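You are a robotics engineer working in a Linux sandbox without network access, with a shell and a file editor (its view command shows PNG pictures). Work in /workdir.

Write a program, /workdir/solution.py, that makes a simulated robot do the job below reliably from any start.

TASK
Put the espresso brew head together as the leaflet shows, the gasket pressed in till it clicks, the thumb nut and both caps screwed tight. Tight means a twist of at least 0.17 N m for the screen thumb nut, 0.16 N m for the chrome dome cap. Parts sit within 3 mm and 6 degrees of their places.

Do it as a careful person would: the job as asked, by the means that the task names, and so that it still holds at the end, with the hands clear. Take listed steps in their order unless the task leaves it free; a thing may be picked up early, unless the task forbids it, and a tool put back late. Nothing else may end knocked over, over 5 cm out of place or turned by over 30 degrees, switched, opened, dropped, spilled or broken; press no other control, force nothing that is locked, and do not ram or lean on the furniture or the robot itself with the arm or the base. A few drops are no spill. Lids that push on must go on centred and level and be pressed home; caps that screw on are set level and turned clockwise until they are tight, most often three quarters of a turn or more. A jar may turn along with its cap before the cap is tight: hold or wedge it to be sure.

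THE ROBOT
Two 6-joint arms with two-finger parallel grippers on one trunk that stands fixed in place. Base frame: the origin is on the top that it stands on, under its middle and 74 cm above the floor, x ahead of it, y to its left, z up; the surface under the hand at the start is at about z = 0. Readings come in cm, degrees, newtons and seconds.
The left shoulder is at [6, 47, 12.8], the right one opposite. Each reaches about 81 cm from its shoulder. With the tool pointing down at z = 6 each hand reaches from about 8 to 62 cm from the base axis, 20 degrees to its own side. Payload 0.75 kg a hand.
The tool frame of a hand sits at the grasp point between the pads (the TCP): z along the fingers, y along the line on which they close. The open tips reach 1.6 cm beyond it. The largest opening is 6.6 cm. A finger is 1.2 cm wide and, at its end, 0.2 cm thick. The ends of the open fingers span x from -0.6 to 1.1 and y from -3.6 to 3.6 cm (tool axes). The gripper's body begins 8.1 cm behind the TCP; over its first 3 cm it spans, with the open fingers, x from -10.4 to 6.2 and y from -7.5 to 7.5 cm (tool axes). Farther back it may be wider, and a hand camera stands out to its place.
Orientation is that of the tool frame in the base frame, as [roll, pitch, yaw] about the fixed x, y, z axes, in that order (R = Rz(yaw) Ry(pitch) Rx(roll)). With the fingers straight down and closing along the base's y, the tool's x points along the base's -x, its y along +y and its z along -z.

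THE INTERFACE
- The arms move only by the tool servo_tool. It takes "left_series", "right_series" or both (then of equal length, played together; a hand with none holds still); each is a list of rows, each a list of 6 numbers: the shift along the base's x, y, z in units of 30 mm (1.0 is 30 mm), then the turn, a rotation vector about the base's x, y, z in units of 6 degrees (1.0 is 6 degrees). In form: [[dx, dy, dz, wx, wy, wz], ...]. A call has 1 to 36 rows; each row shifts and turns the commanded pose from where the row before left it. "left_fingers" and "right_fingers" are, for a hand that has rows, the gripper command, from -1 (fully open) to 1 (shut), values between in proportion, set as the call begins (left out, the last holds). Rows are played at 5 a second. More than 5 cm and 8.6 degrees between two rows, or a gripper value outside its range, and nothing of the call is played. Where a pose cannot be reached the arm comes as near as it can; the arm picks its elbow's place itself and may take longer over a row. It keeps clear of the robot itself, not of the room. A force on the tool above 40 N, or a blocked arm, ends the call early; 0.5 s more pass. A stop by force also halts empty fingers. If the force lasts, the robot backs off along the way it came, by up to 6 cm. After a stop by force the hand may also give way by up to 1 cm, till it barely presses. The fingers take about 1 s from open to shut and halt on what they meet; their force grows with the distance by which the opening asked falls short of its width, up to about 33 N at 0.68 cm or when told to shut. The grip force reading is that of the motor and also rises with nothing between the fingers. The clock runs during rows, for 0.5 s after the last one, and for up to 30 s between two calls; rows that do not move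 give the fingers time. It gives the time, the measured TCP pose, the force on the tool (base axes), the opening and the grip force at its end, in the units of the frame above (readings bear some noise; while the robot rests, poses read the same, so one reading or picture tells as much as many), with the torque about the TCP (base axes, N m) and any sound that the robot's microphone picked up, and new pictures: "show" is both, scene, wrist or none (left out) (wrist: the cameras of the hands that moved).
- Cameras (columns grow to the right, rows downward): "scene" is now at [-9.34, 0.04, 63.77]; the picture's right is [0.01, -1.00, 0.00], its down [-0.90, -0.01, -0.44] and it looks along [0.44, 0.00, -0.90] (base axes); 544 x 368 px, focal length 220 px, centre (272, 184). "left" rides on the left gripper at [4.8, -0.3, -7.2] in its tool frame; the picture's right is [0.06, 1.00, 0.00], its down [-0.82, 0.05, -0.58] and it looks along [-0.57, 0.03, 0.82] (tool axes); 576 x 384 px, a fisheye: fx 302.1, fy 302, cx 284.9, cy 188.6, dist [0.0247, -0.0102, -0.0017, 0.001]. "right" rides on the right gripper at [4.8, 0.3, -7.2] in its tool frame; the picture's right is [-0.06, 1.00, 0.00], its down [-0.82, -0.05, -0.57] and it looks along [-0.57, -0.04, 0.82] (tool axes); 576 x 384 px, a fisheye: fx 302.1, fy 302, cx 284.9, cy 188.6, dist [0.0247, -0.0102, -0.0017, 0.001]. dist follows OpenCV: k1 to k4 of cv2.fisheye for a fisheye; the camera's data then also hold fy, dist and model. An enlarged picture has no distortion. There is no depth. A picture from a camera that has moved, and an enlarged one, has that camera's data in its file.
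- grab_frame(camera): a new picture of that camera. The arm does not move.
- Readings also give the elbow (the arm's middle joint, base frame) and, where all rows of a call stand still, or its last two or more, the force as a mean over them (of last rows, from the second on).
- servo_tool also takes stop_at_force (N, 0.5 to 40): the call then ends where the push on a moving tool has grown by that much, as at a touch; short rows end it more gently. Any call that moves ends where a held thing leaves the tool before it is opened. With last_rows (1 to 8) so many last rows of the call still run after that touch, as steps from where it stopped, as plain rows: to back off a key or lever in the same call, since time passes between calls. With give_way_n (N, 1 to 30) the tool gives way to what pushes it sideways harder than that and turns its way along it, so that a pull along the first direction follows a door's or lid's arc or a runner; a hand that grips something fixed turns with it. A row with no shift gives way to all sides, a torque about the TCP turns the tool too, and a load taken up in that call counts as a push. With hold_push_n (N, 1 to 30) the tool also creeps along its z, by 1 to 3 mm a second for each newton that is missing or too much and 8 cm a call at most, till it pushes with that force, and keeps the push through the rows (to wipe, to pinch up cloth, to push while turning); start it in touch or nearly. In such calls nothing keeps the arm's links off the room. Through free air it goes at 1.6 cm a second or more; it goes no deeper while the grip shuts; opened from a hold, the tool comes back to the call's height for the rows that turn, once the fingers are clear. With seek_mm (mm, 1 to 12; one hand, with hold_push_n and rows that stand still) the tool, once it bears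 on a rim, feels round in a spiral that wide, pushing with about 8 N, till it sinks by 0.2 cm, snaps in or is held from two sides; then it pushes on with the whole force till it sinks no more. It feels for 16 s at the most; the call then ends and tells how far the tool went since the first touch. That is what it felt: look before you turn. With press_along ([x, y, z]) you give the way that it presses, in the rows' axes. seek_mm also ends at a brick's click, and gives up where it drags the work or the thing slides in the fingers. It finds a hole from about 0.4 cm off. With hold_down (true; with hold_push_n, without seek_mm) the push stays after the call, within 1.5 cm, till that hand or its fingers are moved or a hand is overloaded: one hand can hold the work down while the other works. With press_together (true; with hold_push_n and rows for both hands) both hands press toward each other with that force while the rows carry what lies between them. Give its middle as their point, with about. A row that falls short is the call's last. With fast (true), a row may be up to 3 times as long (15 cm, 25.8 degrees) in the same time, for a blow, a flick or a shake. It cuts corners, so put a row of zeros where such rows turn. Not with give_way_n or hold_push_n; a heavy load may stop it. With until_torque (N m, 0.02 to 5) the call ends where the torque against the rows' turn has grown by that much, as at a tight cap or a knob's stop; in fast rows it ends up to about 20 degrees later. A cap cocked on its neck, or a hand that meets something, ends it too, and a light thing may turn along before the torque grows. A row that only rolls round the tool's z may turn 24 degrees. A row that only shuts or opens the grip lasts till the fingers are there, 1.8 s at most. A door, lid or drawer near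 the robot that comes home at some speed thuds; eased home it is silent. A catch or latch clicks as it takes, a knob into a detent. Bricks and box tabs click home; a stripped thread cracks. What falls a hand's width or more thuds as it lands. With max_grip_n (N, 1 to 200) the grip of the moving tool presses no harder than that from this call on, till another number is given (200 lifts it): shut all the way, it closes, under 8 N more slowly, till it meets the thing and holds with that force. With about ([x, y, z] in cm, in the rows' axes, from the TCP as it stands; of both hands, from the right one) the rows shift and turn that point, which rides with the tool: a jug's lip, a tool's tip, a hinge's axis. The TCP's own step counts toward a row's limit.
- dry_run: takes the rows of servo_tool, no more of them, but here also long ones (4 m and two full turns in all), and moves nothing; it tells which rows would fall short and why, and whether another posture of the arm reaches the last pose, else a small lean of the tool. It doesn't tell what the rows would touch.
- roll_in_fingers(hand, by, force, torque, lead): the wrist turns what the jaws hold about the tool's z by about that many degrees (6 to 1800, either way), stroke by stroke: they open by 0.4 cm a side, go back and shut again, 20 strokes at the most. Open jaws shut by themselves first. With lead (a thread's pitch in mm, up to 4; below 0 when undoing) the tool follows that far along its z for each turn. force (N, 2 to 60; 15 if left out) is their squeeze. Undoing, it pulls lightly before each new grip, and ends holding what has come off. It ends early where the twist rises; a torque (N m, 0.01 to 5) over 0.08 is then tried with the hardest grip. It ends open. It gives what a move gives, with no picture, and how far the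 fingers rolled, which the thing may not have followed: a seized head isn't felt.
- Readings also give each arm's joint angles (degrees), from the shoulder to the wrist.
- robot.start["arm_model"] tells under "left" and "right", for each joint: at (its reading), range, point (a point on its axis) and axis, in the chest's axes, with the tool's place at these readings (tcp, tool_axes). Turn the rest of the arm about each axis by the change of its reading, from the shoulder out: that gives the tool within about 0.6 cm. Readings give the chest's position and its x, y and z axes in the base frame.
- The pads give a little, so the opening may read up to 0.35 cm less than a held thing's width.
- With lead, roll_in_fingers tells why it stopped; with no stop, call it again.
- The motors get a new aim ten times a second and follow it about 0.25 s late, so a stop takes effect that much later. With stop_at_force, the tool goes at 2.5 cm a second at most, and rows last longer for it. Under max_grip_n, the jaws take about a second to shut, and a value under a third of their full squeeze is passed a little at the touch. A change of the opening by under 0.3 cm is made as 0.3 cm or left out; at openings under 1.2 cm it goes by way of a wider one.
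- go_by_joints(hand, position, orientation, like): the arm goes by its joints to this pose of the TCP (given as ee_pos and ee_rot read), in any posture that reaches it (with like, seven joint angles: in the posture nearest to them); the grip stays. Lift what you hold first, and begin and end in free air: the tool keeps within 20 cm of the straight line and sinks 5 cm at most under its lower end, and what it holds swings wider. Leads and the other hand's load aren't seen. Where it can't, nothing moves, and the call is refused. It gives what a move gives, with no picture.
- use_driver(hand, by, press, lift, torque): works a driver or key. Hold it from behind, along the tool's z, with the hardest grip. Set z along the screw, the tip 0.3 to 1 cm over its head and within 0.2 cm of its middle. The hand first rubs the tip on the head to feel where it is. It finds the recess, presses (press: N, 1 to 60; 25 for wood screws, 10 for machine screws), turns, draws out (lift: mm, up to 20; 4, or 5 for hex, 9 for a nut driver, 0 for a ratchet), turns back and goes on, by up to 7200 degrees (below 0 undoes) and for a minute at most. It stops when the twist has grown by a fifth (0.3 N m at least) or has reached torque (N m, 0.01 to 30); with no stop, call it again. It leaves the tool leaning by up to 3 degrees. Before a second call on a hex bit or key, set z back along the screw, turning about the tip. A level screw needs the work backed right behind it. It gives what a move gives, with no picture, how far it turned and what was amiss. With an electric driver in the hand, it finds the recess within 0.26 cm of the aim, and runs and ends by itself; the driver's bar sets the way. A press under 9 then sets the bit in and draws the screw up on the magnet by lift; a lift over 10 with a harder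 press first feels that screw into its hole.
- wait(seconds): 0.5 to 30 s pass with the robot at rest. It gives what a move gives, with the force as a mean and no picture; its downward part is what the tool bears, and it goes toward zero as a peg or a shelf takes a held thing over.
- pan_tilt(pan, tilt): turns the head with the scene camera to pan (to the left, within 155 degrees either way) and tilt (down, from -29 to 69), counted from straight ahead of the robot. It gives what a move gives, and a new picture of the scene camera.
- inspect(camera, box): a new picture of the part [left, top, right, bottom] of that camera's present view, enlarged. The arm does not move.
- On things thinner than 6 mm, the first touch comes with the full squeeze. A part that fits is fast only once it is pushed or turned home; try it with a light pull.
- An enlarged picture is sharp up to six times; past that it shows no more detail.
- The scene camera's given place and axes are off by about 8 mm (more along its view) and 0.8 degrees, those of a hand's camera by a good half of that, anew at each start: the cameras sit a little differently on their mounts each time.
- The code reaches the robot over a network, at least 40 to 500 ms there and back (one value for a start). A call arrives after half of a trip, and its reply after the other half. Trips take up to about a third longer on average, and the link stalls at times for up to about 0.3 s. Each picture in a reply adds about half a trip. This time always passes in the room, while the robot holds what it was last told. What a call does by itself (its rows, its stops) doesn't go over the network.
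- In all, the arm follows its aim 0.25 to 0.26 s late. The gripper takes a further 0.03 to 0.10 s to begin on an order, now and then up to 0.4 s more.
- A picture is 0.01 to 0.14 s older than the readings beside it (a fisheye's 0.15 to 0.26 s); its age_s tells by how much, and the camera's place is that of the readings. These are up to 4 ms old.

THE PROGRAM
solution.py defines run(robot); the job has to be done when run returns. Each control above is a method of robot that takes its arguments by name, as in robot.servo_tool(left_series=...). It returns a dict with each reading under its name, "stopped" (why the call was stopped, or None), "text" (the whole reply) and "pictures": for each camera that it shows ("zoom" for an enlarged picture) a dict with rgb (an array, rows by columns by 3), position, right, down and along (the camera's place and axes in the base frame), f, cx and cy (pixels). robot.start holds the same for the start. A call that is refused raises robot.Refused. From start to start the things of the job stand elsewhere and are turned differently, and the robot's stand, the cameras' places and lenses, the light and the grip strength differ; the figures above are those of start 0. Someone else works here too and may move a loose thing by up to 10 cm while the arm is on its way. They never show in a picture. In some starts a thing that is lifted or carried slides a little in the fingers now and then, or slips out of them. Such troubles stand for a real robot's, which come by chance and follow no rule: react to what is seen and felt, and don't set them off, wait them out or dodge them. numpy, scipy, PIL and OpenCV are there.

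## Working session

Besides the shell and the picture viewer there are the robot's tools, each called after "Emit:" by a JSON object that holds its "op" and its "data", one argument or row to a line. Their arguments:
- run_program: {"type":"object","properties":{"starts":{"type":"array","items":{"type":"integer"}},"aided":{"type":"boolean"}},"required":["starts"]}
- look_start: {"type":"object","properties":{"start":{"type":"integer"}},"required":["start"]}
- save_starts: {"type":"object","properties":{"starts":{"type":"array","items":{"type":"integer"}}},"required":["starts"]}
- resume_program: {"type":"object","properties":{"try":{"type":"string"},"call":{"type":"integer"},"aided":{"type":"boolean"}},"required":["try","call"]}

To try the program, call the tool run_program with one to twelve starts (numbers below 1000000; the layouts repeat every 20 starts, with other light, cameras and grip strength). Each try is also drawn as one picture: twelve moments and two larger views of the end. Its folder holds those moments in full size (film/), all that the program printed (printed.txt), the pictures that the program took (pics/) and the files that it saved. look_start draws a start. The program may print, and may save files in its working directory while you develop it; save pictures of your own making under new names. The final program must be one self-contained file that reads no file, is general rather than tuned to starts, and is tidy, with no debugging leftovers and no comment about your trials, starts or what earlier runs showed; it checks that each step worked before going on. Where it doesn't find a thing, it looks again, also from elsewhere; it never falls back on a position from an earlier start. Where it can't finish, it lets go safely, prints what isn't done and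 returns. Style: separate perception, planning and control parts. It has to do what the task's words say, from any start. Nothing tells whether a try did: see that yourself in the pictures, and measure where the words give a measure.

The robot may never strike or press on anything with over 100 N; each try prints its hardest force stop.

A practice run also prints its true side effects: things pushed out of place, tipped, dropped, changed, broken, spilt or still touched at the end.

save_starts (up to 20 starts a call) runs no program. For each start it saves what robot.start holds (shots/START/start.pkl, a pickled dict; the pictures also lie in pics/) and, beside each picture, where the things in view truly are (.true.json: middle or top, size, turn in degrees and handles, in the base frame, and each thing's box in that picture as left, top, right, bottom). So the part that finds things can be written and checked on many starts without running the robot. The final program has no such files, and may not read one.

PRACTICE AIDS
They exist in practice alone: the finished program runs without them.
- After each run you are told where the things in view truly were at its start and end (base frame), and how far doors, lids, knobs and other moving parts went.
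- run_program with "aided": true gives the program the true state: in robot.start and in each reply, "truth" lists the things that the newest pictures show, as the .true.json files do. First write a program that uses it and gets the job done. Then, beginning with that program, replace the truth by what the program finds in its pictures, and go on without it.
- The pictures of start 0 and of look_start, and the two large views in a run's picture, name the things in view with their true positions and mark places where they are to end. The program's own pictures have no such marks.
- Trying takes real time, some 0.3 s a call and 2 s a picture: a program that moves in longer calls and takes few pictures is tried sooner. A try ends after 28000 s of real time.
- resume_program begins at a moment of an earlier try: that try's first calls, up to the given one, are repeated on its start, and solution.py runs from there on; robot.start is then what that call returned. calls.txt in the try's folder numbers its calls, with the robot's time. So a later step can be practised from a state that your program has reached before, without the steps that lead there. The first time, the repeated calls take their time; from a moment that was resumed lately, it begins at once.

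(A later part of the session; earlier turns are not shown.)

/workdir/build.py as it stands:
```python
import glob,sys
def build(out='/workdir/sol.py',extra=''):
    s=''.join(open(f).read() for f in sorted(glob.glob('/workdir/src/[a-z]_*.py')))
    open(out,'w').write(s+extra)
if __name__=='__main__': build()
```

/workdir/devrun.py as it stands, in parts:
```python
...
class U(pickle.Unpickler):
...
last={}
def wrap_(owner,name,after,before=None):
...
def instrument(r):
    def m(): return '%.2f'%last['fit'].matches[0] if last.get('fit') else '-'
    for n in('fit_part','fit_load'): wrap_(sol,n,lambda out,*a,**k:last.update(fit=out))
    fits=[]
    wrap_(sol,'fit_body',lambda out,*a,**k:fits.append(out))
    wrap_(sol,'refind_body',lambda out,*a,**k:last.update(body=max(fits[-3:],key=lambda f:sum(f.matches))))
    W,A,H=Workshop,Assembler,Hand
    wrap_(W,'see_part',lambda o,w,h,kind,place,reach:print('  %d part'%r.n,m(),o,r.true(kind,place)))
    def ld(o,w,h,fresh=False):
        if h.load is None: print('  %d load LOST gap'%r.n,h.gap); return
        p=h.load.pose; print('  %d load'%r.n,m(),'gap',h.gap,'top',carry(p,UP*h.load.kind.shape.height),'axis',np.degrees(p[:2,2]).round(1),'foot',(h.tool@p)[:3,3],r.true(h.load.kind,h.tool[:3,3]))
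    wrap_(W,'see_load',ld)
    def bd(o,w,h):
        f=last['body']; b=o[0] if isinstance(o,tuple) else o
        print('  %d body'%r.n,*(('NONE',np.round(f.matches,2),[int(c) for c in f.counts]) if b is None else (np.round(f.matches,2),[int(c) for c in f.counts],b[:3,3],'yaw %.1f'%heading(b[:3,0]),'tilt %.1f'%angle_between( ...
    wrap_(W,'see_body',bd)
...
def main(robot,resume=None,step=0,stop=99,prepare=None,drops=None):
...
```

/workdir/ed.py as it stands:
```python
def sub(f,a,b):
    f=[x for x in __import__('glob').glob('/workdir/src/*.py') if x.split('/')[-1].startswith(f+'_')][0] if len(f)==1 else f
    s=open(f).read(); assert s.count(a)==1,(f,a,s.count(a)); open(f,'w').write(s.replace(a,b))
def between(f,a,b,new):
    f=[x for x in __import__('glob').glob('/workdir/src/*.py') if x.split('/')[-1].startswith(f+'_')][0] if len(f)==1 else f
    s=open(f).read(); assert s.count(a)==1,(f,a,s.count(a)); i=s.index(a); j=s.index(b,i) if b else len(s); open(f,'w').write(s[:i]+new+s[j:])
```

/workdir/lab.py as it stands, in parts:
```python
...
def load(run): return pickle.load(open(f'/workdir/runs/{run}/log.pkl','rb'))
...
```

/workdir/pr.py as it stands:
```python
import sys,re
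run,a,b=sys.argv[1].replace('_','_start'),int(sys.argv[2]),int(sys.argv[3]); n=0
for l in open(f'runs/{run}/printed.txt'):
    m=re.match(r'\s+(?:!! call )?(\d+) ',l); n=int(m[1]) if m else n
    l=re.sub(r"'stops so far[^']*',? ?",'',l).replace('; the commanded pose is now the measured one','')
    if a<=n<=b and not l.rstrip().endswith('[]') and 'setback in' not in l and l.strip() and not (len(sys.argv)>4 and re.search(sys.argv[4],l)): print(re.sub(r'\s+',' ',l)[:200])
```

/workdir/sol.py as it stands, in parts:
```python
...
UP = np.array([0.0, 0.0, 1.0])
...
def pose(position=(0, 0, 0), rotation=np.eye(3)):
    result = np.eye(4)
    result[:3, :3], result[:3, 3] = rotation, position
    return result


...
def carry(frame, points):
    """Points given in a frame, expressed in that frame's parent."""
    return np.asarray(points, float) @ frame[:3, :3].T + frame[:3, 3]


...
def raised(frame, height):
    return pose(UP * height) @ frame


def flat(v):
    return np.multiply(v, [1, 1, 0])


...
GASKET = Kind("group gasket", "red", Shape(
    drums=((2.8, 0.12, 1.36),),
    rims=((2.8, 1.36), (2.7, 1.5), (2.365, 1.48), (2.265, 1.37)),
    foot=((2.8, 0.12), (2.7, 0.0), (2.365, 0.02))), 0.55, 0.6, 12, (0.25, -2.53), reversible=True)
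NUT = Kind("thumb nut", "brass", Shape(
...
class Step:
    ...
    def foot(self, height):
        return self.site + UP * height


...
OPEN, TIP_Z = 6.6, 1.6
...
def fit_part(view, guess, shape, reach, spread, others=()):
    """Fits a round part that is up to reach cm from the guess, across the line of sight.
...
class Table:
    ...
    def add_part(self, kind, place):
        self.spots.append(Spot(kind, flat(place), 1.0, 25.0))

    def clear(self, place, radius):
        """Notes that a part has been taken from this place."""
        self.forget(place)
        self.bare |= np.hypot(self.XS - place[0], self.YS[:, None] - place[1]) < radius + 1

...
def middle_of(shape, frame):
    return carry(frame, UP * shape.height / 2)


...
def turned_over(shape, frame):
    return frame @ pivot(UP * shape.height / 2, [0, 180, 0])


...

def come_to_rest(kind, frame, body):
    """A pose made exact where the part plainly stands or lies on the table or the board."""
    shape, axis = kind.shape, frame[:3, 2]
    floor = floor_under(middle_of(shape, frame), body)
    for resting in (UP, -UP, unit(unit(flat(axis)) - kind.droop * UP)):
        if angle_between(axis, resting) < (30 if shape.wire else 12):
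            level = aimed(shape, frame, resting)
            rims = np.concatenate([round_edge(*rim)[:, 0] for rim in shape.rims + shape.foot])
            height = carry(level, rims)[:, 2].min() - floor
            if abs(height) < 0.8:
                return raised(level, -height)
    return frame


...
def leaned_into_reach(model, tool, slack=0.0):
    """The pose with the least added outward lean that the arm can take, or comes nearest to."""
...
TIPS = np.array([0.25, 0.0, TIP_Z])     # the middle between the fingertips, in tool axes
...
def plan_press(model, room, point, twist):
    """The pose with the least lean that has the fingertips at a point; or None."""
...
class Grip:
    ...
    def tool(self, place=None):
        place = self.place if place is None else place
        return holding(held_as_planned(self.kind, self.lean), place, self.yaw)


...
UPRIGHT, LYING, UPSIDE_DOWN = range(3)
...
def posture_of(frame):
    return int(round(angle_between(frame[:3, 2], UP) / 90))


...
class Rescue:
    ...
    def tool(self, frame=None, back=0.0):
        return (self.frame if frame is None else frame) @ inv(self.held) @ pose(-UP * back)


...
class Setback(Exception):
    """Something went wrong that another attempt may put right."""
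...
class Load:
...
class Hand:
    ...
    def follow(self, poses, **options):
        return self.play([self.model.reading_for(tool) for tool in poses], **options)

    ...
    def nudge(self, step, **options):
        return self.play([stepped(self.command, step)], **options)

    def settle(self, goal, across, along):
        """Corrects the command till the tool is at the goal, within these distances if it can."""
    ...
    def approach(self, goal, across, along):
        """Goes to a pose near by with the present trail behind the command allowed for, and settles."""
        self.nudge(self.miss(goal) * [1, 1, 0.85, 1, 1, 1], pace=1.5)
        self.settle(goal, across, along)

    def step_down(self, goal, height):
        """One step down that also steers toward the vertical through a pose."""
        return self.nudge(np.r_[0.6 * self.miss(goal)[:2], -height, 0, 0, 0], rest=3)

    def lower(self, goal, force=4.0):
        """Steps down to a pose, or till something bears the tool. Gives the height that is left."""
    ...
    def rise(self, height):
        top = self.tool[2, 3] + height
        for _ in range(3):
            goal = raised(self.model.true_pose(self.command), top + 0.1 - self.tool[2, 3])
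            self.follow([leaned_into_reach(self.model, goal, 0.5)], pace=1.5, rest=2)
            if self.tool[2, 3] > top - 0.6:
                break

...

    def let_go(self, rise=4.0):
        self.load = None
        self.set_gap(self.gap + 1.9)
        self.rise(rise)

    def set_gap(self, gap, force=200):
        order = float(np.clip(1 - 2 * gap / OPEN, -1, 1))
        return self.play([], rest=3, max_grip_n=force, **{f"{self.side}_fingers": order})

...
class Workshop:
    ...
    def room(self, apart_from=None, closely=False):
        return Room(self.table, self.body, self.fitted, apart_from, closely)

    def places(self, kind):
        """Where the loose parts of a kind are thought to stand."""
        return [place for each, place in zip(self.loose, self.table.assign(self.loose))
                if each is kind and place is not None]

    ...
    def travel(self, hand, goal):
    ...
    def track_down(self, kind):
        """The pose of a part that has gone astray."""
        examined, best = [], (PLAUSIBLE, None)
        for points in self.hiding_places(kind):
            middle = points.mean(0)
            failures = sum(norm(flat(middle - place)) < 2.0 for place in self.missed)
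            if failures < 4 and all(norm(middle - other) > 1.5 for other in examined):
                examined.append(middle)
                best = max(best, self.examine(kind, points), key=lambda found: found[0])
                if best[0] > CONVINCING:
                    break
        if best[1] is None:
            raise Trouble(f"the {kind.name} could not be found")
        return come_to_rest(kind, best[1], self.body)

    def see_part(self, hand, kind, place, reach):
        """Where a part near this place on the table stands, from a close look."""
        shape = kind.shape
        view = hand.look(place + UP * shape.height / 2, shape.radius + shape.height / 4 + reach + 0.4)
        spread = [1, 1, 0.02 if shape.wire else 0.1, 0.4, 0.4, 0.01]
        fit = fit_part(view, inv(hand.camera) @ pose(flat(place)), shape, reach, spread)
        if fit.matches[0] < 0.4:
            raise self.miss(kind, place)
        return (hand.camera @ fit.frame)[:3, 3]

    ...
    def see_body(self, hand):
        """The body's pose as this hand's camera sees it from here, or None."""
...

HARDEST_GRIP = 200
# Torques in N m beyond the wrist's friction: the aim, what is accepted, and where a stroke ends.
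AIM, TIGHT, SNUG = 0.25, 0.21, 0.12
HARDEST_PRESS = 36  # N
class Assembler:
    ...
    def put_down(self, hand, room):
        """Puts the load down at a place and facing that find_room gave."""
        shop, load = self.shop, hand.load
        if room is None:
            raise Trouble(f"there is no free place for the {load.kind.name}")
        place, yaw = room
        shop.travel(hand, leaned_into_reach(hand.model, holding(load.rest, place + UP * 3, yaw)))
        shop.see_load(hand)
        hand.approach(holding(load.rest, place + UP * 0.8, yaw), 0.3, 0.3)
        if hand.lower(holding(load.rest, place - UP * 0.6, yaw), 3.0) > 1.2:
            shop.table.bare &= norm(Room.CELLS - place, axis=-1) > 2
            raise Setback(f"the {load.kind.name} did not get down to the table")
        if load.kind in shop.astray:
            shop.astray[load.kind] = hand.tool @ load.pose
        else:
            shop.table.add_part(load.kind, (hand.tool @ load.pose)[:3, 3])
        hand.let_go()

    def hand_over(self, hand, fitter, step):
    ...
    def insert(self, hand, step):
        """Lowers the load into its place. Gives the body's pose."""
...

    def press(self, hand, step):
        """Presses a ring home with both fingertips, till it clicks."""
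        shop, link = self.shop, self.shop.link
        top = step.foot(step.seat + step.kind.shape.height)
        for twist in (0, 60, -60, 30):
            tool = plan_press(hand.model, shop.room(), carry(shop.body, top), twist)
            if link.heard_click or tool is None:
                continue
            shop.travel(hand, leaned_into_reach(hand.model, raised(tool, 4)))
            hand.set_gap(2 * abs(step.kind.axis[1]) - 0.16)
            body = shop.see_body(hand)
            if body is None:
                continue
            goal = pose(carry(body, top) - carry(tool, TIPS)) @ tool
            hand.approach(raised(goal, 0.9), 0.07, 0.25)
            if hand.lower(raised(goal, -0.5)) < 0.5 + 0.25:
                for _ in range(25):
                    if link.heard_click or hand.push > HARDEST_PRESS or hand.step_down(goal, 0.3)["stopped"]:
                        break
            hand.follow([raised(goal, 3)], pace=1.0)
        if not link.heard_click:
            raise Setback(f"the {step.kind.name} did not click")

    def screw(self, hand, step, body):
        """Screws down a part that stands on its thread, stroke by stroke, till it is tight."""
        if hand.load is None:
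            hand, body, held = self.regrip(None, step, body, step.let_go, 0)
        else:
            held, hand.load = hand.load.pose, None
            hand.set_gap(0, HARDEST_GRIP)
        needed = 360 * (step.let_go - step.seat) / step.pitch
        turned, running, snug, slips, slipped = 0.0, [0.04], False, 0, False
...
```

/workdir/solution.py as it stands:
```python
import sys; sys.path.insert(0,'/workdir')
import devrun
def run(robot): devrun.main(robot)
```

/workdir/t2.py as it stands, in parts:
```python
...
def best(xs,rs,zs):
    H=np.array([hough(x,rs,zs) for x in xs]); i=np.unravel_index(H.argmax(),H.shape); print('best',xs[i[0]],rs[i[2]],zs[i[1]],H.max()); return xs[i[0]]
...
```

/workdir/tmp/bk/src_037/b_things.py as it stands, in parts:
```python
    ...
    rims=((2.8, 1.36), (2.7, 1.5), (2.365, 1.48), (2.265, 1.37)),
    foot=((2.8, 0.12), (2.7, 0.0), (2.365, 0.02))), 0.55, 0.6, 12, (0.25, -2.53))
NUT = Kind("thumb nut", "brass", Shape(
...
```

```bash
cd /workdir && cat src/d_find.py
```

```text
# ======================================================================================
# Perception: finding the fingers, the body and the parts
# ======================================================================================


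def find_tips(view, mount, gap):
    """The point between the open fingers' tips in the camera's axes, or None."""
    outline = finger_outline(gap)
    fit = fit_outlines(view, inv(mount), lambda eye, reach: [(outline, blackness if reach > 3 else None)],
                       (45, 25, 12, 6, 3, 2), [0.5] * 6)
    return carry(fit.frame, UP * TIP_Z) if fit.matches[0] > 0.8 else None


def seen_from_above(view, camera, height, xs, ys, layer):
    """A layer of the picture mapped on a level plane, and where the picture shows that plane."""
    points = carry(inv(camera), np.stack(np.broadcast_arrays(xs[None], ys[:, None], height), -1))
    pixels = view.pixels(points)
    return view.sample(pixels, layer), view.shows(pixels) & (points[..., 2] > 1)


def spot_board(view, camera):
    """The best match of a wooden rectangle on the teal table: its score and its pose."""
    cell = 0.75
    xs, ys = np.arange(-15, 75, cell), np.arange(-55, 55, cell)
    red, green, blue = np.moveaxis(np.log(view.image + 10), -1, 0)
    wood = (red - green > 0.12) & (green - blue > 0.2) & (green > np.log(55))
    teal = red - green < -0.08
    layers, shown = seen_from_above(view, camera, BOARD[2], xs, ys,
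                                    np.dstack([wood, teal]).astype(np.float32))
    wood, teal = np.moveaxis(layers * shown[..., None], -1, 0)
    grid = np.stack(np.meshgrid(*[np.arange(-24, 25) * cell] * 2), -1)
    best = (0.0, np.eye(4))
    for yaw in range(0, 180, 10):
        outside = (np.abs(grid @ turn(UP * yaw)[:2, :2]) - BOARD[:2]).max(-1)
        board, border = ((band / band.sum()).astype(np.float32) for band in
                         ((-4 < outside) & (outside < -0.5), (1 < outside) & (outside < 4)))
        score = (np.clip(cv2.filter2D(wood - teal, -1, board), 0, 1)
                 * np.clip(cv2.filter2D(teal - wood, -1, border), 0, 1))
        row, column = np.unravel_index(score.argmax(), score.shape)
        if score.max() > best[0]:
            best = (score.max(), pose((xs[column], ys[row], 0), turn(UP * yaw)))
    return best


def fit_body(view, guess, spread, reaches, fitted=(), start=None):
    """Fits the board's edges and, in the narrower searches, the brew head's."""
    def outlines(eye, reach):
        found = [(board_outline(eye), woodiness if reach > 3 else None)]
        return found + [(body_outline(eye, fitted), None)] if reach <= 6 else found

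    return fit_outlines(view, guess, outlines, reaches, spread, start)


def refind_body(view, guess, fitted=(), spread=(2, 2, 2, 3, 3, 3)):
    """Fits the body from a guess that is a few cm off at most. Gives None if it does not fit."""
    board = fit_body(view, guess, spread, (30, 15, 8)).frame
    slid, _ = slide_into_place(view, board, body_outline(inv(board)[:3, 3], fitted), 1.5)
    fit = max((fit_body(view, guess, spread, (6, 6, 4, 3, 2, 1.5, 1.5), fitted, start)
               for start in (guess, board, slid)), key=lambda each: sum(each.matches))
    (board, head), counts = fit.matches, fit.counts
    good = head > 0.72 or (head > 0.5 and board > 0.8) or (head > 0.6 and (board > 0.55 or counts[0] < 30))
    return fit if good and counts[1] > 100 else None


def find_body(view, camera, fitted=()):
    """Finds and fits the body anywhere in a picture, or gives None."""
    score, rough = spot_board(view, camera)
    if score < 0.15:
        return None
    board = fit_body(view, inv(camera) @ rough, [4, 4, 4, 6, 6, 10], (60, 40, 25, 15)).frame
    return refind_body(view, board, fitted) or refind_body(view, board @ pivot(UP, UP * 180), fitted)


def fit_part(view, guess, shape, reach, spread, others=()):
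    """Fits a round part that is up to reach cm from the guess, across the line of sight.

    others are the round things that may hide some of it, placed from its foot.
    """
    def outlines(eye, _):
        return [(unhidden(round_outline(shape, eye), eye, others), None)]

    start, _ = slide_into_place(view, guess, outlines(inv(guess)[:3, 3], 0)[0][0], reach)
    size = view.focal / guess[2, 3]
    reaches = [max(1.5, size * cm) for cm in (0.12, 0.08, 0.05, 0.035, 0.035)]
    return fit_outlines(view, guess, outlines, reaches, spread, start)


def fit_load(view, mount, kind, held, fresh):
    """Fits a part in the fingers, from its last known pose in the tool's axes.

    Fresh from the table, its height is known. Later it may have slid along the fingers.
    """
    shape = kind.shape
    if fresh:       # the fingers have centred it
        held = pose((0, kind.axis[1] - carry(held, UP * shape.height)[1], 0)) @ held
    if shape.wire:
        spread = [0.2, 0.01, 0.01, 0.3, 0.5, 0.01] if fresh else [0.04, 0.01, 0.4, 0.3, 0.5, 0.01]
    else:
        spread = [0.2, 0.1, 0.1, 2, 2, 0.01] if fresh else [0.15, 0.1, 0.3, 2, 4, 0.01]
    fit = fit_part(view, inv(mount) @ held, shape, 0.4, spread)
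    if not fresh and fit.matches[0] < 0.6:
        slid = [fit_part(view, inv(mount) @ held @ pose(UP * z), shape, 0.5, spread) for z in (-0.8, -0.4, 0.4)]
        best = max(slid, key=lambda each: each.matches[0])
        fit = best if best.matches[0] > fit.matches[0] + 0.15 else fit
    return fit


def tints(view):
    """Each pixel's colour (red and blue against green) less the table's there; and bare table."""
    logs = np.log(cv2.GaussianBlur(view.image, (0, 0), 0.8) + 12)
    tint = logs[..., [0, 2]] - logs[..., [1]]
    teal = (tint[..., 0] < -0.1) & (np.abs(tint[..., 1] + 0.07) < 0.2) & (view.image[..., 1] > 35)

    def spread(layer):
        small = cv2.resize(layer.astype(np.float32), (48, 48), interpolation=cv2.INTER_AREA)
        return cv2.resize(cv2.GaussianBlur(small, (0, 0), 2.5), teal.shape[::-1])

    usual = np.median(tint[teal], axis=0) if teal.any() else np.array([-0.25, -0.07])
    table = (spread(tint * teal[..., None]) + 1e-3 * usual) / (spread(teal) + 1e-3)[..., None]
    return tint - table, (norm(tint - table, axis=-1) < 0.11) & (table[..., 0] < -0.1)


def stands_out(tint, bare):
    """The pixels that show neither the table nor wood."""
    hue = np.degrees(np.arctan2(tint[..., 1], tint[..., 0]))
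    return (~bare & ((hue < -42) | (hue > -9))).astype(np.uint8)


def colour_of(tint):
    """Names the colour of a set of pixels."""
    red, blue = np.median(tint[norm(tint, axis=1) >= np.median(norm(tint, axis=1))], axis=0)
    if blue > 0.2 and red < 0.15:
        return "blue"
    if red > 0.85 and blue > -0.2:
        return "red"
    return "brass" if blue < -0.13 else "steel"


def overlap(a, b):
    return cv2.intersectConvexConvex(a, b)[0]


@dataclass
class Spot:
    """Something that may be a part of this kind, standing at this place on the table."""
    kind: Kind
    place: np.ndarray
    score: float
    sharpness: float    # pixels per cm


def blobs_in(view, mask, tint):
    """The connected patches of a mask, as (convex outline, colour)."""
    mask = cv2.morphologyEx(mask.astype(np.uint8), cv2.MORPH_OPEN, np.ones((3, 3))) * view.free
    contours, links = cv2.findContours(mask, cv2.RETR_CCOMP, cv2.CHAIN_APPROX_SIMPLE)
    for contour, link in zip(contours, links[0] if contours else ()):
        hull = cv2.convexHull(contour)
        if link[3] < 0 and cv2.contourArea(hull) >= 25:
            inside = cv2.fillConvexPoly(np.zeros_like(mask), hull, 1) & mask
            yield hull.astype(np.float32), colour_of(tint[inside > 0])


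def centre_of(hull):
    moments = cv2.moments(hull)
    return np.array([moments["m10"], moments["m01"]]) / moments["m00"]


def blobs_on_table(view, tint, bare):
    """What stands apart on the table, and what stands on it before something wooden."""
    blobs = list(blobs_in(view, ~bare, tint))
    for hull, colour in blobs_in(view, stands_out(tint, bare), tint):
        around = centre_of(hull) + 1.4 * (hull[:, 0] - centre_of(hull))
        alone = any(cv2.contourArea(other) < 6 * overlap(other, hull) for other, _ in blobs)
        if not alone and view.sample(around, bare.astype(np.float32)).mean() > 0.3:
            blobs.append((hull, colour))
    return blobs


def spot_parts(view, camera, tint, bare):
    """For each blob on the table, its likeness to each kind of its colour."""
    spots = []
    for hull, colour in blobs_on_table(view, tint, bare):
        ray = camera[:3, :3] @ unit(view.rays(centre_of(hull)))
        for kind in (kind for kind in KINDS if kind.colour == colour and ray[2] < -0.5):
            radius, _, top = kind.shape.drums[-1]
            frame = inv(camera) @ pose(flat(camera[:3, 3] + ray * (0.8 * top - camera[2, 3]) / ray[2]))
            size = cv2.contourArea(hull) / (np.pi * (radius * view.focal / frame[2, 3]) ** 2)
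            if 0.25 < size < 9 and view.shows(silhouette(view, frame, [(radius, top)])[:, 0]).mean() > 0.8:
                spots.append(liken(view, camera, frame, kind, hull))
    return spots


def liken(view, camera, frame, kind, blob):
    """Lays a kind's outline on a blob: its top must be filled, and nothing stand out beyond it."""
    radius, _, top = kind.shape.drums[-1]
    if kind.shape.wire:     # its edges are too faint from afar
        shift = centre_of(blob) - centre_of(silhouette(view, frame, kind.shape.drums))
        frame, edges = pose((*shift * frame[2, 3] / view.focal, 0)) @ frame, 0.65
    else:
        frame, edges = slide_into_place(view, frame, round_outline(kind.shape, inv(frame)[:3, 3]), 0.8)
    face, whole = silhouette(view, frame, [(radius, top)]), silhouette(view, frame, kind.shape.drums)
    score = overlap(face, blob) / cv2.contourArea(face) * overlap(whole, blob) / cv2.contourArea(blob)
    centre = carry(camera @ frame, UP * top)
    ray = centre - camera[:3, 3]
    return Spot(kind, flat(centre + ray * (top - centre[2]) / ray[2]),
                score * max(edges, 0), view.focal / frame[2, 3])


class Table:
    """What the looks so far have shown of the table: where it is bare, and where parts stand."""

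    XS, YS = np.arange(-25.0, 85.0), np.arange(-75.0, 76.0)

    def __init__(self):
        self.bare = np.zeros((len(self.YS), len(self.XS)), bool)
        self.spots = []

    def add_look(self, view, camera, body):
        tint, bare = tints(view)
        layer = bare.astype(np.float32)
        seen, shown = seen_from_above(view, camera, 0.0, self.XS, self.YS, layer)
        self.bare |= shown & (seen > 0.9)
        self.spots = [spot for spot in self.spots if not self._gone(spot, view, camera, layer)]
        self.spots += [spot for spot in spot_parts(view, camera, tint, bare)
                       if (np.abs(carry(inv(body), spot.place)) > BOARD).any()]

    @staticmethod
    def _gone(spot, view, camera, bare):
        around = np.concatenate([round_edge(r, spot.kind.shape.height)[:, 0] for r in (0.4, 1.0, 2.4)])
        points = carry(inv(camera), spot.place + around)
        pixels = view.pixels(points)
        sharp = view.focal / max(points[:, 2].max(), 1.0) > 0.7 * spot.sharpness
        return sharp and view.shows(pixels).all() and view.sample(pixels, bare).mean() > 0.99

    def forget(self, place, kinds=KINDS):
        self.spots = [spot for spot in self.spots
                      if spot.kind not in kinds or norm(flat(spot.place - place)) > 2.5]

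    def add_part(self, kind, place):
        self.spots.append(Spot(kind, flat(place), 1.0, 25.0))

    def clear(self, place, radius):
        """Notes that a part has been taken from this place."""
        self.forget(place)
        self.bare |= np.hypot(self.XS - place[0], self.YS[:, None] - place[1]) < radius + 1

    def bareness(self, place):
        """How much of the table close round a place has been seen bare."""
        near = np.hypot(self.XS - place[0], self.YS[:, None] - place[1]) < 1.6
        return self.bare[near].sum() / max(near.sum(), 1)

    def clusters(self):
        """The spots, grouped by place, each group with its sharpest first."""
        groups = []
        for spot in sorted(self.spots, key=lambda spot: -spot.sharpness * spot.score):
            near = [group for group in groups if norm(group[0].place - spot.place) < 2.5]
            if near:
                near[0].append(spot)
            else:
                groups.append([spot])
        return groups

    def assign(self, kinds):
        """The likeliest place for each of these parts, or None where there is none."""
        groups = self.clusters()
        support = np.zeros((len(kinds), len(groups) + len(kinds)))
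        for row, kind in enumerate(kinds):
            for column, group in enumerate(groups):
                support[row, column] = sum(spot.score ** 3 * spot.sharpness
                                           for spot in group if spot.kind == kind)
        _, columns = linear_sum_assignment(np.sqrt(support), maximize=True)
        return [next(spot.place for spot in groups[column] if spot.kind == kind)
                if support[row, column] > 0.3 else None
                for row, (kind, column) in enumerate(zip(kinds, columns))]
```

```bash
cd /workdir && cat > /tmp/e.py <<'E'
from ed import *
sub('i','''        fit = fit_part(view, inv(hand.camera) @ pose(flat(place)), shape, reach, spread)
''','''        fit = max((fit_part(view, inv(hand.camera) @ pose(flat(place) + UP * z), shape, reach, spread)
                   for z in ((0,) if shape.wire else (0, -0.25, 0.25))), key=lambda each: each.matches[0])
''')
sub('/workdir/devrun.py','''    wrap_(W,'see_part',lambda o,w,h,kind,place,reach:print(''','''    wrap_(W,'see_part',lambda o,w,h,kind,place,reach:print(''')
E
PYTHONPATH=. python3 /tmp/e.py && python3 build.py && cp sol.py solution.py && python3 -m pyflakes sol.py 2>&1 | head
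```

```text
python3.13: No module named pyflakes
```

```bash
cd /workdir && cat > /tmp/e.py <<'E'
from ed import *
sub('h','''    def let_go(self, rise=4.0):
        self.load = None
        self.set_gap(self.gap + 1.9)
''','''    def let_go(self, rise=4.0, back=0.0):
        self.load = None
        self.set_gap(self.gap + 1.9)
        if back:
            self.nudge(np.r_[-back * self.tool[:3, 2], 0, 0, 0], pace=1.0)
''')
sub('j','''            shop.table.add_part(load.kind, (hand.tool @ load.pose)[:3, 3])
        hand.let_go()
''','''            shop.table.add_part(load.kind, (hand.tool @ load.pose)[:3, 3])
        hand.let_go(back=2.0 * (load.posture != UPRIGHT))
''')
E
PYTHONPATH=. python3 /tmp/e.py && python3 build.py && cat > solution.py <<'E'
import sys; sys.path.insert(0,'/workdir')
import devrun,sol
from sol import *
def prepare(r,shop,a):
    object.__setattr__(GASKET,'reversible',False)
    old=Workshop.track_down
    def td(w,kind):
        f=old(w,kind); last=w.astray[kind]
        want=last[:3,2]
        if posture_of(last)==LYING and posture_of(f)!=LYING:
            want=-UP*np.sign((middle_of(kind.shape,f)-middle_of(kind.shape,last))@last[:3,2])
        return f if f[:3,2]@want>0 else turned_over(kind.shape,f)
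    Workshop.track_down=td
    place=shop.places(GASKET)[0]; shop.table.clear(place,3)
    shop.astray[GASKET]=turned_over(GASKET.shape,pose(place))
def run(robot): devrun.main(robot,resume='037_start53',step=2,stop=3,prepare=prepare)
E
```

```text
(no output)
```

Emit:
{"op": "resume_program", "data": {
  "try": "037_start53",
  "call": 126,
  "aided": true
}}

```text
start 53: the program ran to its end; ended at 972 s after 440 calls; force stops 6, the hardest at 44 N; side effects: none; picture: runs/046_start53/film.png
truly, at the start (base frame, cm): brew head body middle [27.2, -17.6, 4.1], turned -174.0 degrees; brass diffuser middle [22.0, 5.7, 0.8], turned 26.0 degrees; shower screen middle [35.0, -5.1, 0.6], turned 19.0 degrees; brass valve pin middle [27.1, -44.0, 2.0], turned 141.0 degrees; valve spring middle [1.1, -27.6, 1.2], turned 56.0 degrees; blue jet filter middle [30.7, -29.9, 2.0], turned -179.0 degrees; group gasket middle [25.7, 21.0, 0.8], turned -123.0 degrees; screen thumb nut middle [6.2, 23.5, 0.7], turned 28.0 degrees; chrome dome cap middle [18.8, -0.6, 1.7], turned -20.0 degrees; chrome dome cap middle [25.0, -34.2, 1.7], turned -65.0 degrees; leaflet middle [54.3, -14.4, 13.3], turned -95.0 degrees
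truly, at the end (base frame, cm): brew head body middle [27.2, -17.8, 4.1], turned -175.0 degrees; brass diffuser middle [32.7, -17.3, 6.0], turned 1.0 degrees; shower screen middle [32.6, -17.3, 6.4], turned 20.0 degrees; brass valve pin middle [27.1, -44.0, 2.0], turned 141.0 degrees; valve spring middle [1.1, -27.6, 1.2], turned 56.0 degrees; blue jet filter middle [30.7, -29.9, 2.0], turned -179.0 degrees; group gasket middle [32.7, -17.2, 6.0], turned -113.0 degrees; screen thumb nut middle [6.2, 23.5, 0.7], turned 28.0 degrees; chrome dome cap middle [18.8, -0.6, 1.7], turned -20.0 degrees; chrome dome cap middle [25.0, -34.2, 1.7], turned -65.0 degrees; leaflet middle [54.3, -14.4, 13.3], turned -95.0 degrees
                                                                                                                                                                                                                                                                                                                                                                                                                                                                                                                                                                                                                                                                                                                                                                                                                                                                                                                                                                                                                                                                                                                                                                                                                                                                                                                                                                                                                                                                                                                                                                                                                                                                                                                                        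                                                                                                                                                                                                                                                                                                                                                                                                                                                                                                                                                                                                                                                                                                                                                                                                                                  
calls 566 pics 61 cpu 86
```

```bash
cd /workdir && python3 pr.py 046_53 0 900 | cut -c1-170 | head -70
```

```text
== CK 2 call 126 t 207.5 cpu 0 
STEP 2 gasket round the screen 
 143 suspects False [[25.0, 21.0], [47.0, 7.0], [33.0, -10.0]] 
 159 examine [25.43 21.28 1.1 ] 2.13 [25.45 21.28 0.5 ] tilt 1 yaw 32 T[25.7, 21.0] z[0.0, 1.5] tilt0 cpu 9 
 159 TRACKED group gasket [25.45 21.28 0.75] tilt 0 yaw 45 
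 161 grab left group gasket cost 8.9 width 0.6 -> posture 1 stance [ 29.55 -52.5 2.04 106.16 10.02 -34.58] cpu 16 
 166 stray 0.85 [25.5 21.19 0.51] tilt 179 yaw -77 T[25.7, 21.0] z[0.0, 1.5] tilt0 
 169 stray 0.79 [25.56 21.24 0.57] tilt 180 yaw -83 T[25.7, 21.0] z[0.0, 1.5] tilt0 
 172 grabbed None gap 0.6 
 175 load 0.41 gap 0.57 top [-0.53 -2.45 1.97] axis [-34.3 0.4] foot [26.57 23.95 6.73] T[27.0, 22.9] z[4.0, 10.2] tilt91 yaw-149.0 
 183 lowered left 0.27 miss [-0.1 0.12] push 0.7 
 186 PUT DOWN left [27.48 26.58 7.79] 
 201 suspects False [[27.0, 23.0], [17.0, -3.0], [68.0, 12.0]] 
 217 examine [27.33 22.74 1.1 ] 1.35 [27.19 22.93 2.49] tilt 91 yaw -66 T[27.4, 22.6] z[-0.5, 6.1] tilt90 yaw-156.0 cpu 27 
 217 TRACKED group gasket [27.19 22.93 2.8 ] tilt 90 yaw -66 
 219 grab left group gasket cost 1.2 width 0.6 -> posture 0 stance [ 34.29 -45.36 3.56 -21. -41.08 15.76] cpu 28 
 223 stray 0.60 [27.24 22.91 2.58] tilt 90 yaw -67 T[27.4, 22.6] z[-0.5, 6.1] tilt90 yaw-156.0 
 226 stray 0.56 [27.29 22.89 2.61] tilt 90 yaw -67 T[27.4, 22.6] z[-0.5, 6.1] tilt90 yaw-156.0 
 230 grabbed None gap 0.55 
 233 load 0.37 gap 0.55 top [ 0.11 -2.43 0.82] axis [-39.3 2.3] foot [28.78 23.43 4.05] T[28.9, 23.0] z[4.0, 6.3] tilt174 yaw-82.0 
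 240 lowered left 0.40 miss [-0.06 0.02] push 2.5 
 243 PUT DOWN left [30.36 24.76 5.99] 
 258 suspects False [[29.0, 23.0], [17.0, -12.0], [36.0, -10.0]] 
 274 examine [28.92 22.69 1.1 ] 2.18 [28.96 22.7 0.47] tilt 1 yaw 33 cpu 39 
 274 TRACKED group gasket [28.96 22.7 0.75] tilt 0 yaw 45 
 275 take left group gasket [28.96 22.7 0. ] RELAY twist 0 lean 0 cost 5.0 
 280 part 0.38 [29.01 22.72 -0.25] 
 283 part 0.38 [29.02 22.72 -0.19] 
 287 load 0.85 gap 0.5 top [ 0.27 -2.5 0.94] axis [-0.1 0.1] foot [29.15 22.77 -0.2 ] T[29.4, 22.5] z[0.0, 1.5] tilt180 yaw-80.0 
 291 load 0.88 gap 0.5 top [ 0.27 -2.5 0.97] axis [0.5 0.2] foot [28.6 1.53 3.69] T[28.5, 1.2] z[3.8, 5.4] tilt179 yaw-96.0 
 299 lowered left 0.44 miss [0.03 0.07] push 4.6 
 302 PUT DOWN left [31.15 2.25 6.12] 
 305 take right group gasket [28.96 0.92 -0. ] twist 0 lean 0 cost 0.0 
 310 part 0.83 [29.3 0.78 -0.19] 
 313 part 0.32 [29.29 0.73 -0.21] 
 322 load 0.82 gap 0.5 top [ 0.27 -2.51 0.92] axis [0. 0.2] foot [29.27 0.76 -0.21] T[28.9, 0.7] z[0.0, 1.5] tilt180 yaw-96.0 
 325 load 0.77 gap 0.5 top [ 0.27 -2.51 0.91] axis [-0.1 0.2] foot [ 32.78 -17.28 10.69] T[32.6, -17.4] z[10.8, 12.3] tilt179 yaw-113.0 
 326 body [1. 0.78] [57, 524] [ 27.41 -17.69 -0.04] yaw -175.0 tilt 0.2 T[27.2, -17.8] z[0.0, 8.1] tilt0 yaw-175.0 
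 336 lowered left -0.06 miss [0.05 0.06] push 1.5 
 343 body [0.98 0.7 ] [93, 822] [ 27.36 -17.7 -0. ] yaw -175.0 tilt 0.4 T[27.2, -17.8] z[0.0, 8.1] tilt0 yaw-175.0 
 350 lowered left 0.42 miss [-0.03 -0.04] push 5.7 
 !! call 357 play<nudge<step_down<press ['stopped in row 3 (right hand): the force on the tool passed its limit at 44 N (the readings are from after the stop)'] 
 362 body [0.9 0.65] [99, 818] [ 27.37 -17.68 0.01] yaw -175.2 tilt 0.2 T[27.2, -17.8] z[0.0, 8.1] tilt0 yaw-175.0 
 370 lowered left 0.41 miss [ 0.01 -0.05] push 6.2 
 !! call 377 play<nudge<step_down<press ['stopped in row 3 (right hand): the force on the tool passed its limit at 43 N (the readings are from after the stop)'] 
 382 body [1. 0.7] [86, 825] [ 27.41 -17.72 0. ] yaw -175.0 tilt 0.0 T[27.2, -17.8] z[0.0, 8.1] tilt0 yaw-175.0 
 390 lowered left 0.39 miss [-0.08 0.02] push 10.5 
 401 body [0.97 0.7 ] [97, 806] [ 27.39 -17.71 -0.04] yaw -175.1 tilt 0.3 T[27.2, -17.8] z[0.0, 8.1] tilt0 yaw-175.0 
 408 lowered left 0.45 miss [-0.01 -0. ] push 6.9 
 !! call 415 play<nudge<step_down<press ['stopped in row 2 (right hand): the force on the tool passed its limit at 43 N (the readings are from after the stop)'] 
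Setback: the group gasket did not click. 
 421 body [1. 0.76] [106, 944] [ 27.4 -17.69 -0.04] yaw -175.0 tilt 0.2 T[27.2, -17.8] z[0.0, 8.1] tilt0 yaw-175.0 
 422 onbody 0.42 [ 0.15 0.09 -0.38] at 5.83 tilt 0.5 T[32.7, -17.2] z[5.2, 6.7] tilt180 yaw-113.0 
 427 body [0.89 0.71] [130, 1012] [ 27.38 -17.67 0. ] yaw -175.1 tilt 0.2 T[27.2, -17.8] z[0.0, 8.1] tilt0 yaw-175.0 
 428 onbody 0.41 [-0.17 0.06 -0.36] at 5.83 tilt 0.2 T[32.7, -17.2] z[5.2, 6.7] tilt180 yaw-113.0 
 433 body [0.96 0.68] [134, 991] [ 27.41 -17.71 -0.02] yaw -175.0 tilt 0.2 T[27.2, -17.8] z[0.0, 8.1] tilt0 yaw-175.0 
 434 onbody 0.42 [ 0.12 -0.15 -0.39] at 5.83 tilt 1.2 T[32.7, -17.2] z[5.2, 6.7] tilt180 yaw-113.0 
 441 body [0.98 0.72] [93, 828] [ 27.4 -17.7 -0.02] yaw -175.0 tilt 0.2 T[27.2, -17.8] z[0.0, 8.1] tilt0 yaw-175.0 
 448 lowered left 0.42 miss [-0.01 -0.04] push 6.5 
 !! call 455 play<nudge<step_down<press ['stopped in row 3 (right hand): the force on the tool passed its limit at 44 N (the readings are from after the stop)'] 
 460 body [0.93 0.68] [100, 804] [ 27.38 -17.68 -0.03] yaw -175.1 tilt 0.3 T[27.2, -17.8] z[0.0, 8.1] tilt0 yaw-175.0 
 467 lowered left 0.42 miss [0.04 0.03] push 3.7 
 !! call 473 play<nudge<step_down<press ['stopped in row 3 (right hand): the force on the tool passed its limit at 43 N (the readings are from after the stop)'] 
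 478 body [1. 0.74] [86, 825] [ 27.4 -17.73 -0.04] yaw -175.1 tilt 0.1 T[27.2, -17.8] z[0.0, 8.1] tilt0 yaw-175.0 
 485 lowered left 0.44 miss [-0.1 -0.02] push 5.6 
 497 body [0.99 0.7 ] [94, 801] [ 27.39 -17.68 -0.02] yaw -175.0 tilt 0.3 T[27.2, -17.8] z[0.0, 8.1] tilt0 yaw-175.0 
 511 lowered left 0.43 miss [-0.03 -0.08] push 10.0 
 !! call 517 play<nudge<step_down<press ['stopped in row 3 (right hand): the force on the tool passed its limit at 42 N (the readings are from after the stop)'] 
Setback: the group gasket did not click. 
 523 body [1. 0.77] [105, 941] [ 27.42 -17.69 -0.04] yaw -175.0 tilt 0.1 T[27.2, -17.8] z[0.0, 8.1] tilt0 yaw-175.0 
```

```bash
cd /workdir && cat > /tmp/e.py <<'E'
from ed import *
sub('b','''0.55, 0.6, 12, (0.25, -2.53), reversible=True)''','''0.55, 0.6, 12, (0.25, -2.53))''')
sub('e','''def come_to_rest(''','''def same_way_up(shape, frame, before):
    """The pose of a ring whose faces look alike, going by its pose before it stayed or toppled."""
    axis, shift = before[:3, 2], flat(middle_of(shape, frame) - middle_of(shape, before))
    return frame if frame[:3, 2] @ (axis - UP * (shift @ axis)) > 0 else turned_over(shape, frame)


def come_to_rest(''')
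sub('i','''        return come_to_rest(kind, best[1], self.body)
''','''        frame = same_way_up(kind.shape, best[1], self.astray[kind]) if kind is GASKET else best[1]
        return come_to_rest(kind, frame, self.body)
''')
between('j','    def press(self','    def screw(self','''    def over_ring(self, hand, step, twist, gap):
        """Opens the fingers just over a ring in its seat. Gives the pose with the tips on it, or None."""
        shop, top = self.shop, step.foot(step.seat + step.kind.shape.height)
        tool = plan_press(hand.model, shop.room(), carry(shop.body, top), twist)
        if tool is None:
            return None
        shop.travel(hand, leaned_into_reach(hand.model, raised(tool, 4)))
        hand.set_gap(gap)
        body = shop.see_body(hand)
        if body is None:
            return None
        goal = pose(carry(body, top) - carry(tool, TIPS)) @ tool
        hand.approach(raised(goal, 0.9), 0.07, 0.25)
        return goal

    def press(self, hand, step):
        """Presses a ring home with both fingertips, till it clicks. Upside down, it does not."""
        link, in_vain = self.shop.link, 0
        for twist in (0, 60, -60, 30):
            if link.heard_click or in_vain == 3:
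                break
            goal = self.over_ring(hand, step, twist, 2 * abs(step.kind.axis[1]) - 0.16)
            if goal is None:
                continue
            if hand.lower(raised(goal, -0.5)) < 0.5 + 0.25:
                for _ in range(25):
                    if link.heard_click or hand.push > HARDEST_PRESS or hand.step_down(goal, 0.3)["stopped"]:
                        break
                in_vain += not link.heard_click
            hand.follow([raised(goal, 3)], pace=1.0)
        if not link.heard_click:
            if in_vain == 3:
                self.lift_out(hand, step)
            raise Setback(f"the {step.kind.name} did not click")

    def lift_out(self, hand, step):
        """Takes a ring that lies upside down in its seat, lightly and by its outside."""
        shape = step.kind.shape
        for twist in (0, 60, -60, 30):
            goal = self.over_ring(hand, step, twist, OPEN)
            if goal is None:
                continue
            hand.settle(raised(goal, -0.7), 0.12, 0.12)
            hand.set_gap(0, LIGHT_GRIP)
            if abs(hand.gap - 2 * shape.radius) < 0.6:
                ring = turned_over(shape, pose(carry(goal, TIPS) - UP * shape.height))
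                hand.load = Load(step.kind, inv(hand.tool) @ ring, hand.gap, UPSIDE_DOWN)
                hand.rise(4)
                return
            hand.let_go()

''')
sub('j','HARDEST_GRIP = 200\n','LIGHT_GRIP, HARDEST_GRIP = 4, 200   # N\n')
E
PYTHONPATH=. python3 /tmp/e.py && python3 build.py && cat > solution.py <<'E'
import sys; sys.path.insert(0,'/workdir')
import devrun,sol
from sol import *
def run(robot): devrun.main(robot,resume='040_start70',step=2,stop=3)
E
python3 - <<'E'
import sys; sys.path.insert(0,'/workdir')
from ed import *
sub('/workdir/devrun.py',"def m(): return '%.2f'%last['fit'].matches[0] if last.get('fit') else '-'","def m(): return '%.2f'%last['fit'].matches[0] if last.get('fit') else '-'\n    def m3(kind): return '%.2f'%max(f.matches[0] for f in last['fits'][-(1 if kind.shape.wire else 3):])")
sub('/workdir/devrun.py',"last.update(fit=out))","last.update(fit=out,fits=last.get('fits',[])[-2:]+[out]))")
sub('/workdir/devrun.py',"print('  %d part'%r.n,m(),o","print('  %d part'%r.n,m3(kind),o")
E
```

```text
(no output)
```

Emit:
{"op": "resume_program", "data": {
  "try": "040_start70",
  "call": 261,
  "aided": true
}}

```text
start 70: the program ran to its end; ended at 587 s after 66 calls; force stops 0; side effects: none; picture: runs/047_start70/film.png
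truly, at the start (base frame, cm): brew head body middle [22.6, 2.8, 4.1], turned -103.0 degrees; brass diffuser middle [22.6, 26.2, 0.8], turned -162.0 degrees; shower screen middle [15.1, 24.4, 0.6], turned -108.0 degrees; brass valve pin middle [28.7, -34.2, 2.0], turned 132.0 degrees; valve spring middle [27.6, -24.9, 1.2], turned -178.0 degrees; blue jet filter middle [32.8, -15.2, 2.0], turned 18.0 degrees; group gasket middle [41.6, 39.8, 0.8], turned -68.0 degrees; screen thumb nut middle [45.3, -2.4, 0.7], turned 58.0 degrees; chrome dome cap middle [42.7, -36.9, 1.7], turned 42.0 degrees; chrome dome cap middle [5.6, -21.8, 1.7], turned 85.0 degrees; leaflet middle [60.9, 9.5, 13.3], turned -86.0 degrees
truly, at the end (base frame, cm): brew head body middle [22.6, 2.8, 4.1], turned -103.0 degrees; brass diffuser middle [23.9, 8.2, 6.0], turned -143.0 degrees; shower screen middle [23.9, 8.2, 6.4], turned -102.0 degrees; brass valve pin middle [28.7, -34.2, 2.0], turned 132.0 degrees; valve spring middle [27.6, -24.9, 1.2], turned -178.0 degrees; blue jet filter middle [32.8, -15.2, 2.0], turned 18.0 degrees; group gasket middle [23.9, 8.2, 6.0], turned -168.0 degrees; screen thumb nut middle [45.3, -2.4, 0.7], turned 58.0 degrees; chrome dome cap middle [42.7, -36.9, 1.7], turned 42.0 degrees; chrome dome cap middle [5.6, -21.8, 1.7], turned 85.0 degrees
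                                                                                                                                                                                                                                                                                                                                                                                                                                                                                                                                                                                                                                                                                                                                                                                                                                                                                                                                                                                                                                                                                                                                                                                                                                                                                                                                                                                                                                                                                                                                                                                                                                                                                                                                                                                                                                                                                                                                                                                                                                                                                                                                                                                                                                                                                                                                                                                                                                                                                                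                                                                           
calls 327 pics 11 cpu 9
```

```bash
cd /workdir && python3 pr.py 047_70 330 1200 'part|body' | cut -c1-170 | head -70
```

```text
(no output)
```

```bash
cd /workdir && cat > solution.py <<'E'
import sys; sys.path.insert(0,'/workdir')
import devrun,sol
from sol import *
def prepare(r,shop,a):
    place=shop.places(GASKET)[0]; shop.table.clear(place,3)
    shop.astray[GASKET]=turned_over(GASKET.shape,pose(place))
def run(robot): devrun.main(robot,resume='037_start53',step=2,stop=3,prepare=prepare)
E
```

```text
(no output)
```

Emit:
{"op": "resume_program", "data": {
  "try": "037_start53",
  "call": 126,
  "aided": true
}}

```text
start 53: the program ran to its end; ended at 4170 s after 2362 calls; force stops 9, the hardest at 50 N; side effects: brew gasket is still touched; picture: runs/048_start53/film.png
truly, at the start (base frame, cm): brew head body middle [27.2, -17.6, 4.1], turned -174.0 degrees; brass diffuser middle [22.0, 5.7, 0.8], turned 26.0 degrees; shower screen middle [35.0, -5.1, 0.6], turned 19.0 degrees; brass valve pin middle [27.1, -44.0, 2.0], turned 141.0 degrees; valve spring middle [1.1, -27.6, 1.2], turned 56.0 degrees; blue jet filter middle [30.7, -29.9, 2.0], turned -179.0 degrees; group gasket middle [25.7, 21.0, 0.8], turned -123.0 degrees; screen thumb nut middle [6.2, 23.5, 0.7], turned 28.0 degrees; chrome dome cap middle [18.8, -0.6, 1.7], turned -20.0 degrees; chrome dome cap middle [25.0, -34.2, 1.7], turned -65.0 degrees; leaflet middle [54.3, -14.4, 13.3], turned -95.0 degrees
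truly, at the end (base frame, cm): brew head body middle [27.2, -17.8, 4.1], turned -175.0 degrees; brass diffuser middle [32.6, -17.3, 6.0], turned 56.0 degrees; shower screen middle [32.2, -18.2, 7.0], turned 166.0 degrees; brass valve pin middle [27.1, -44.0, 2.0], turned 141.0 degrees; valve spring middle [1.1, -27.6, 1.2], turned 56.0 degrees; blue jet filter middle [31.1, -29.6, 0.7], turned 138.0 degrees; group gasket middle [32.4, -17.6, 10.1], turned 48.0 degrees; screen thumb nut middle [6.2, 23.5, 0.7], turned 28.0 degrees; chrome dome cap middle [18.8, -0.6, 1.7], turned -20.0 degrees; chrome dome cap middle [25.0, -34.2, 1.7], turned -65.0 degrees; leaflet middle [54.3, -14.4, 13.3], turned -95.0 degrees
                                                                                                                                                                                                                                                                                                                                                                                                                                                                                                                                                                                                                                                                                                                                                                                                                                                                                                                                                                                                                                                                                                                                                                                                                                                                                                                                                                                                                                                                                                                                                                                                                                                                                                                                        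                                                                                                                                                                                                                                                                                                                                                                                                                                                                                                                                                                                                                                                                                                                                                                                                                               
calls 2488 pics 378 cpu 427
```

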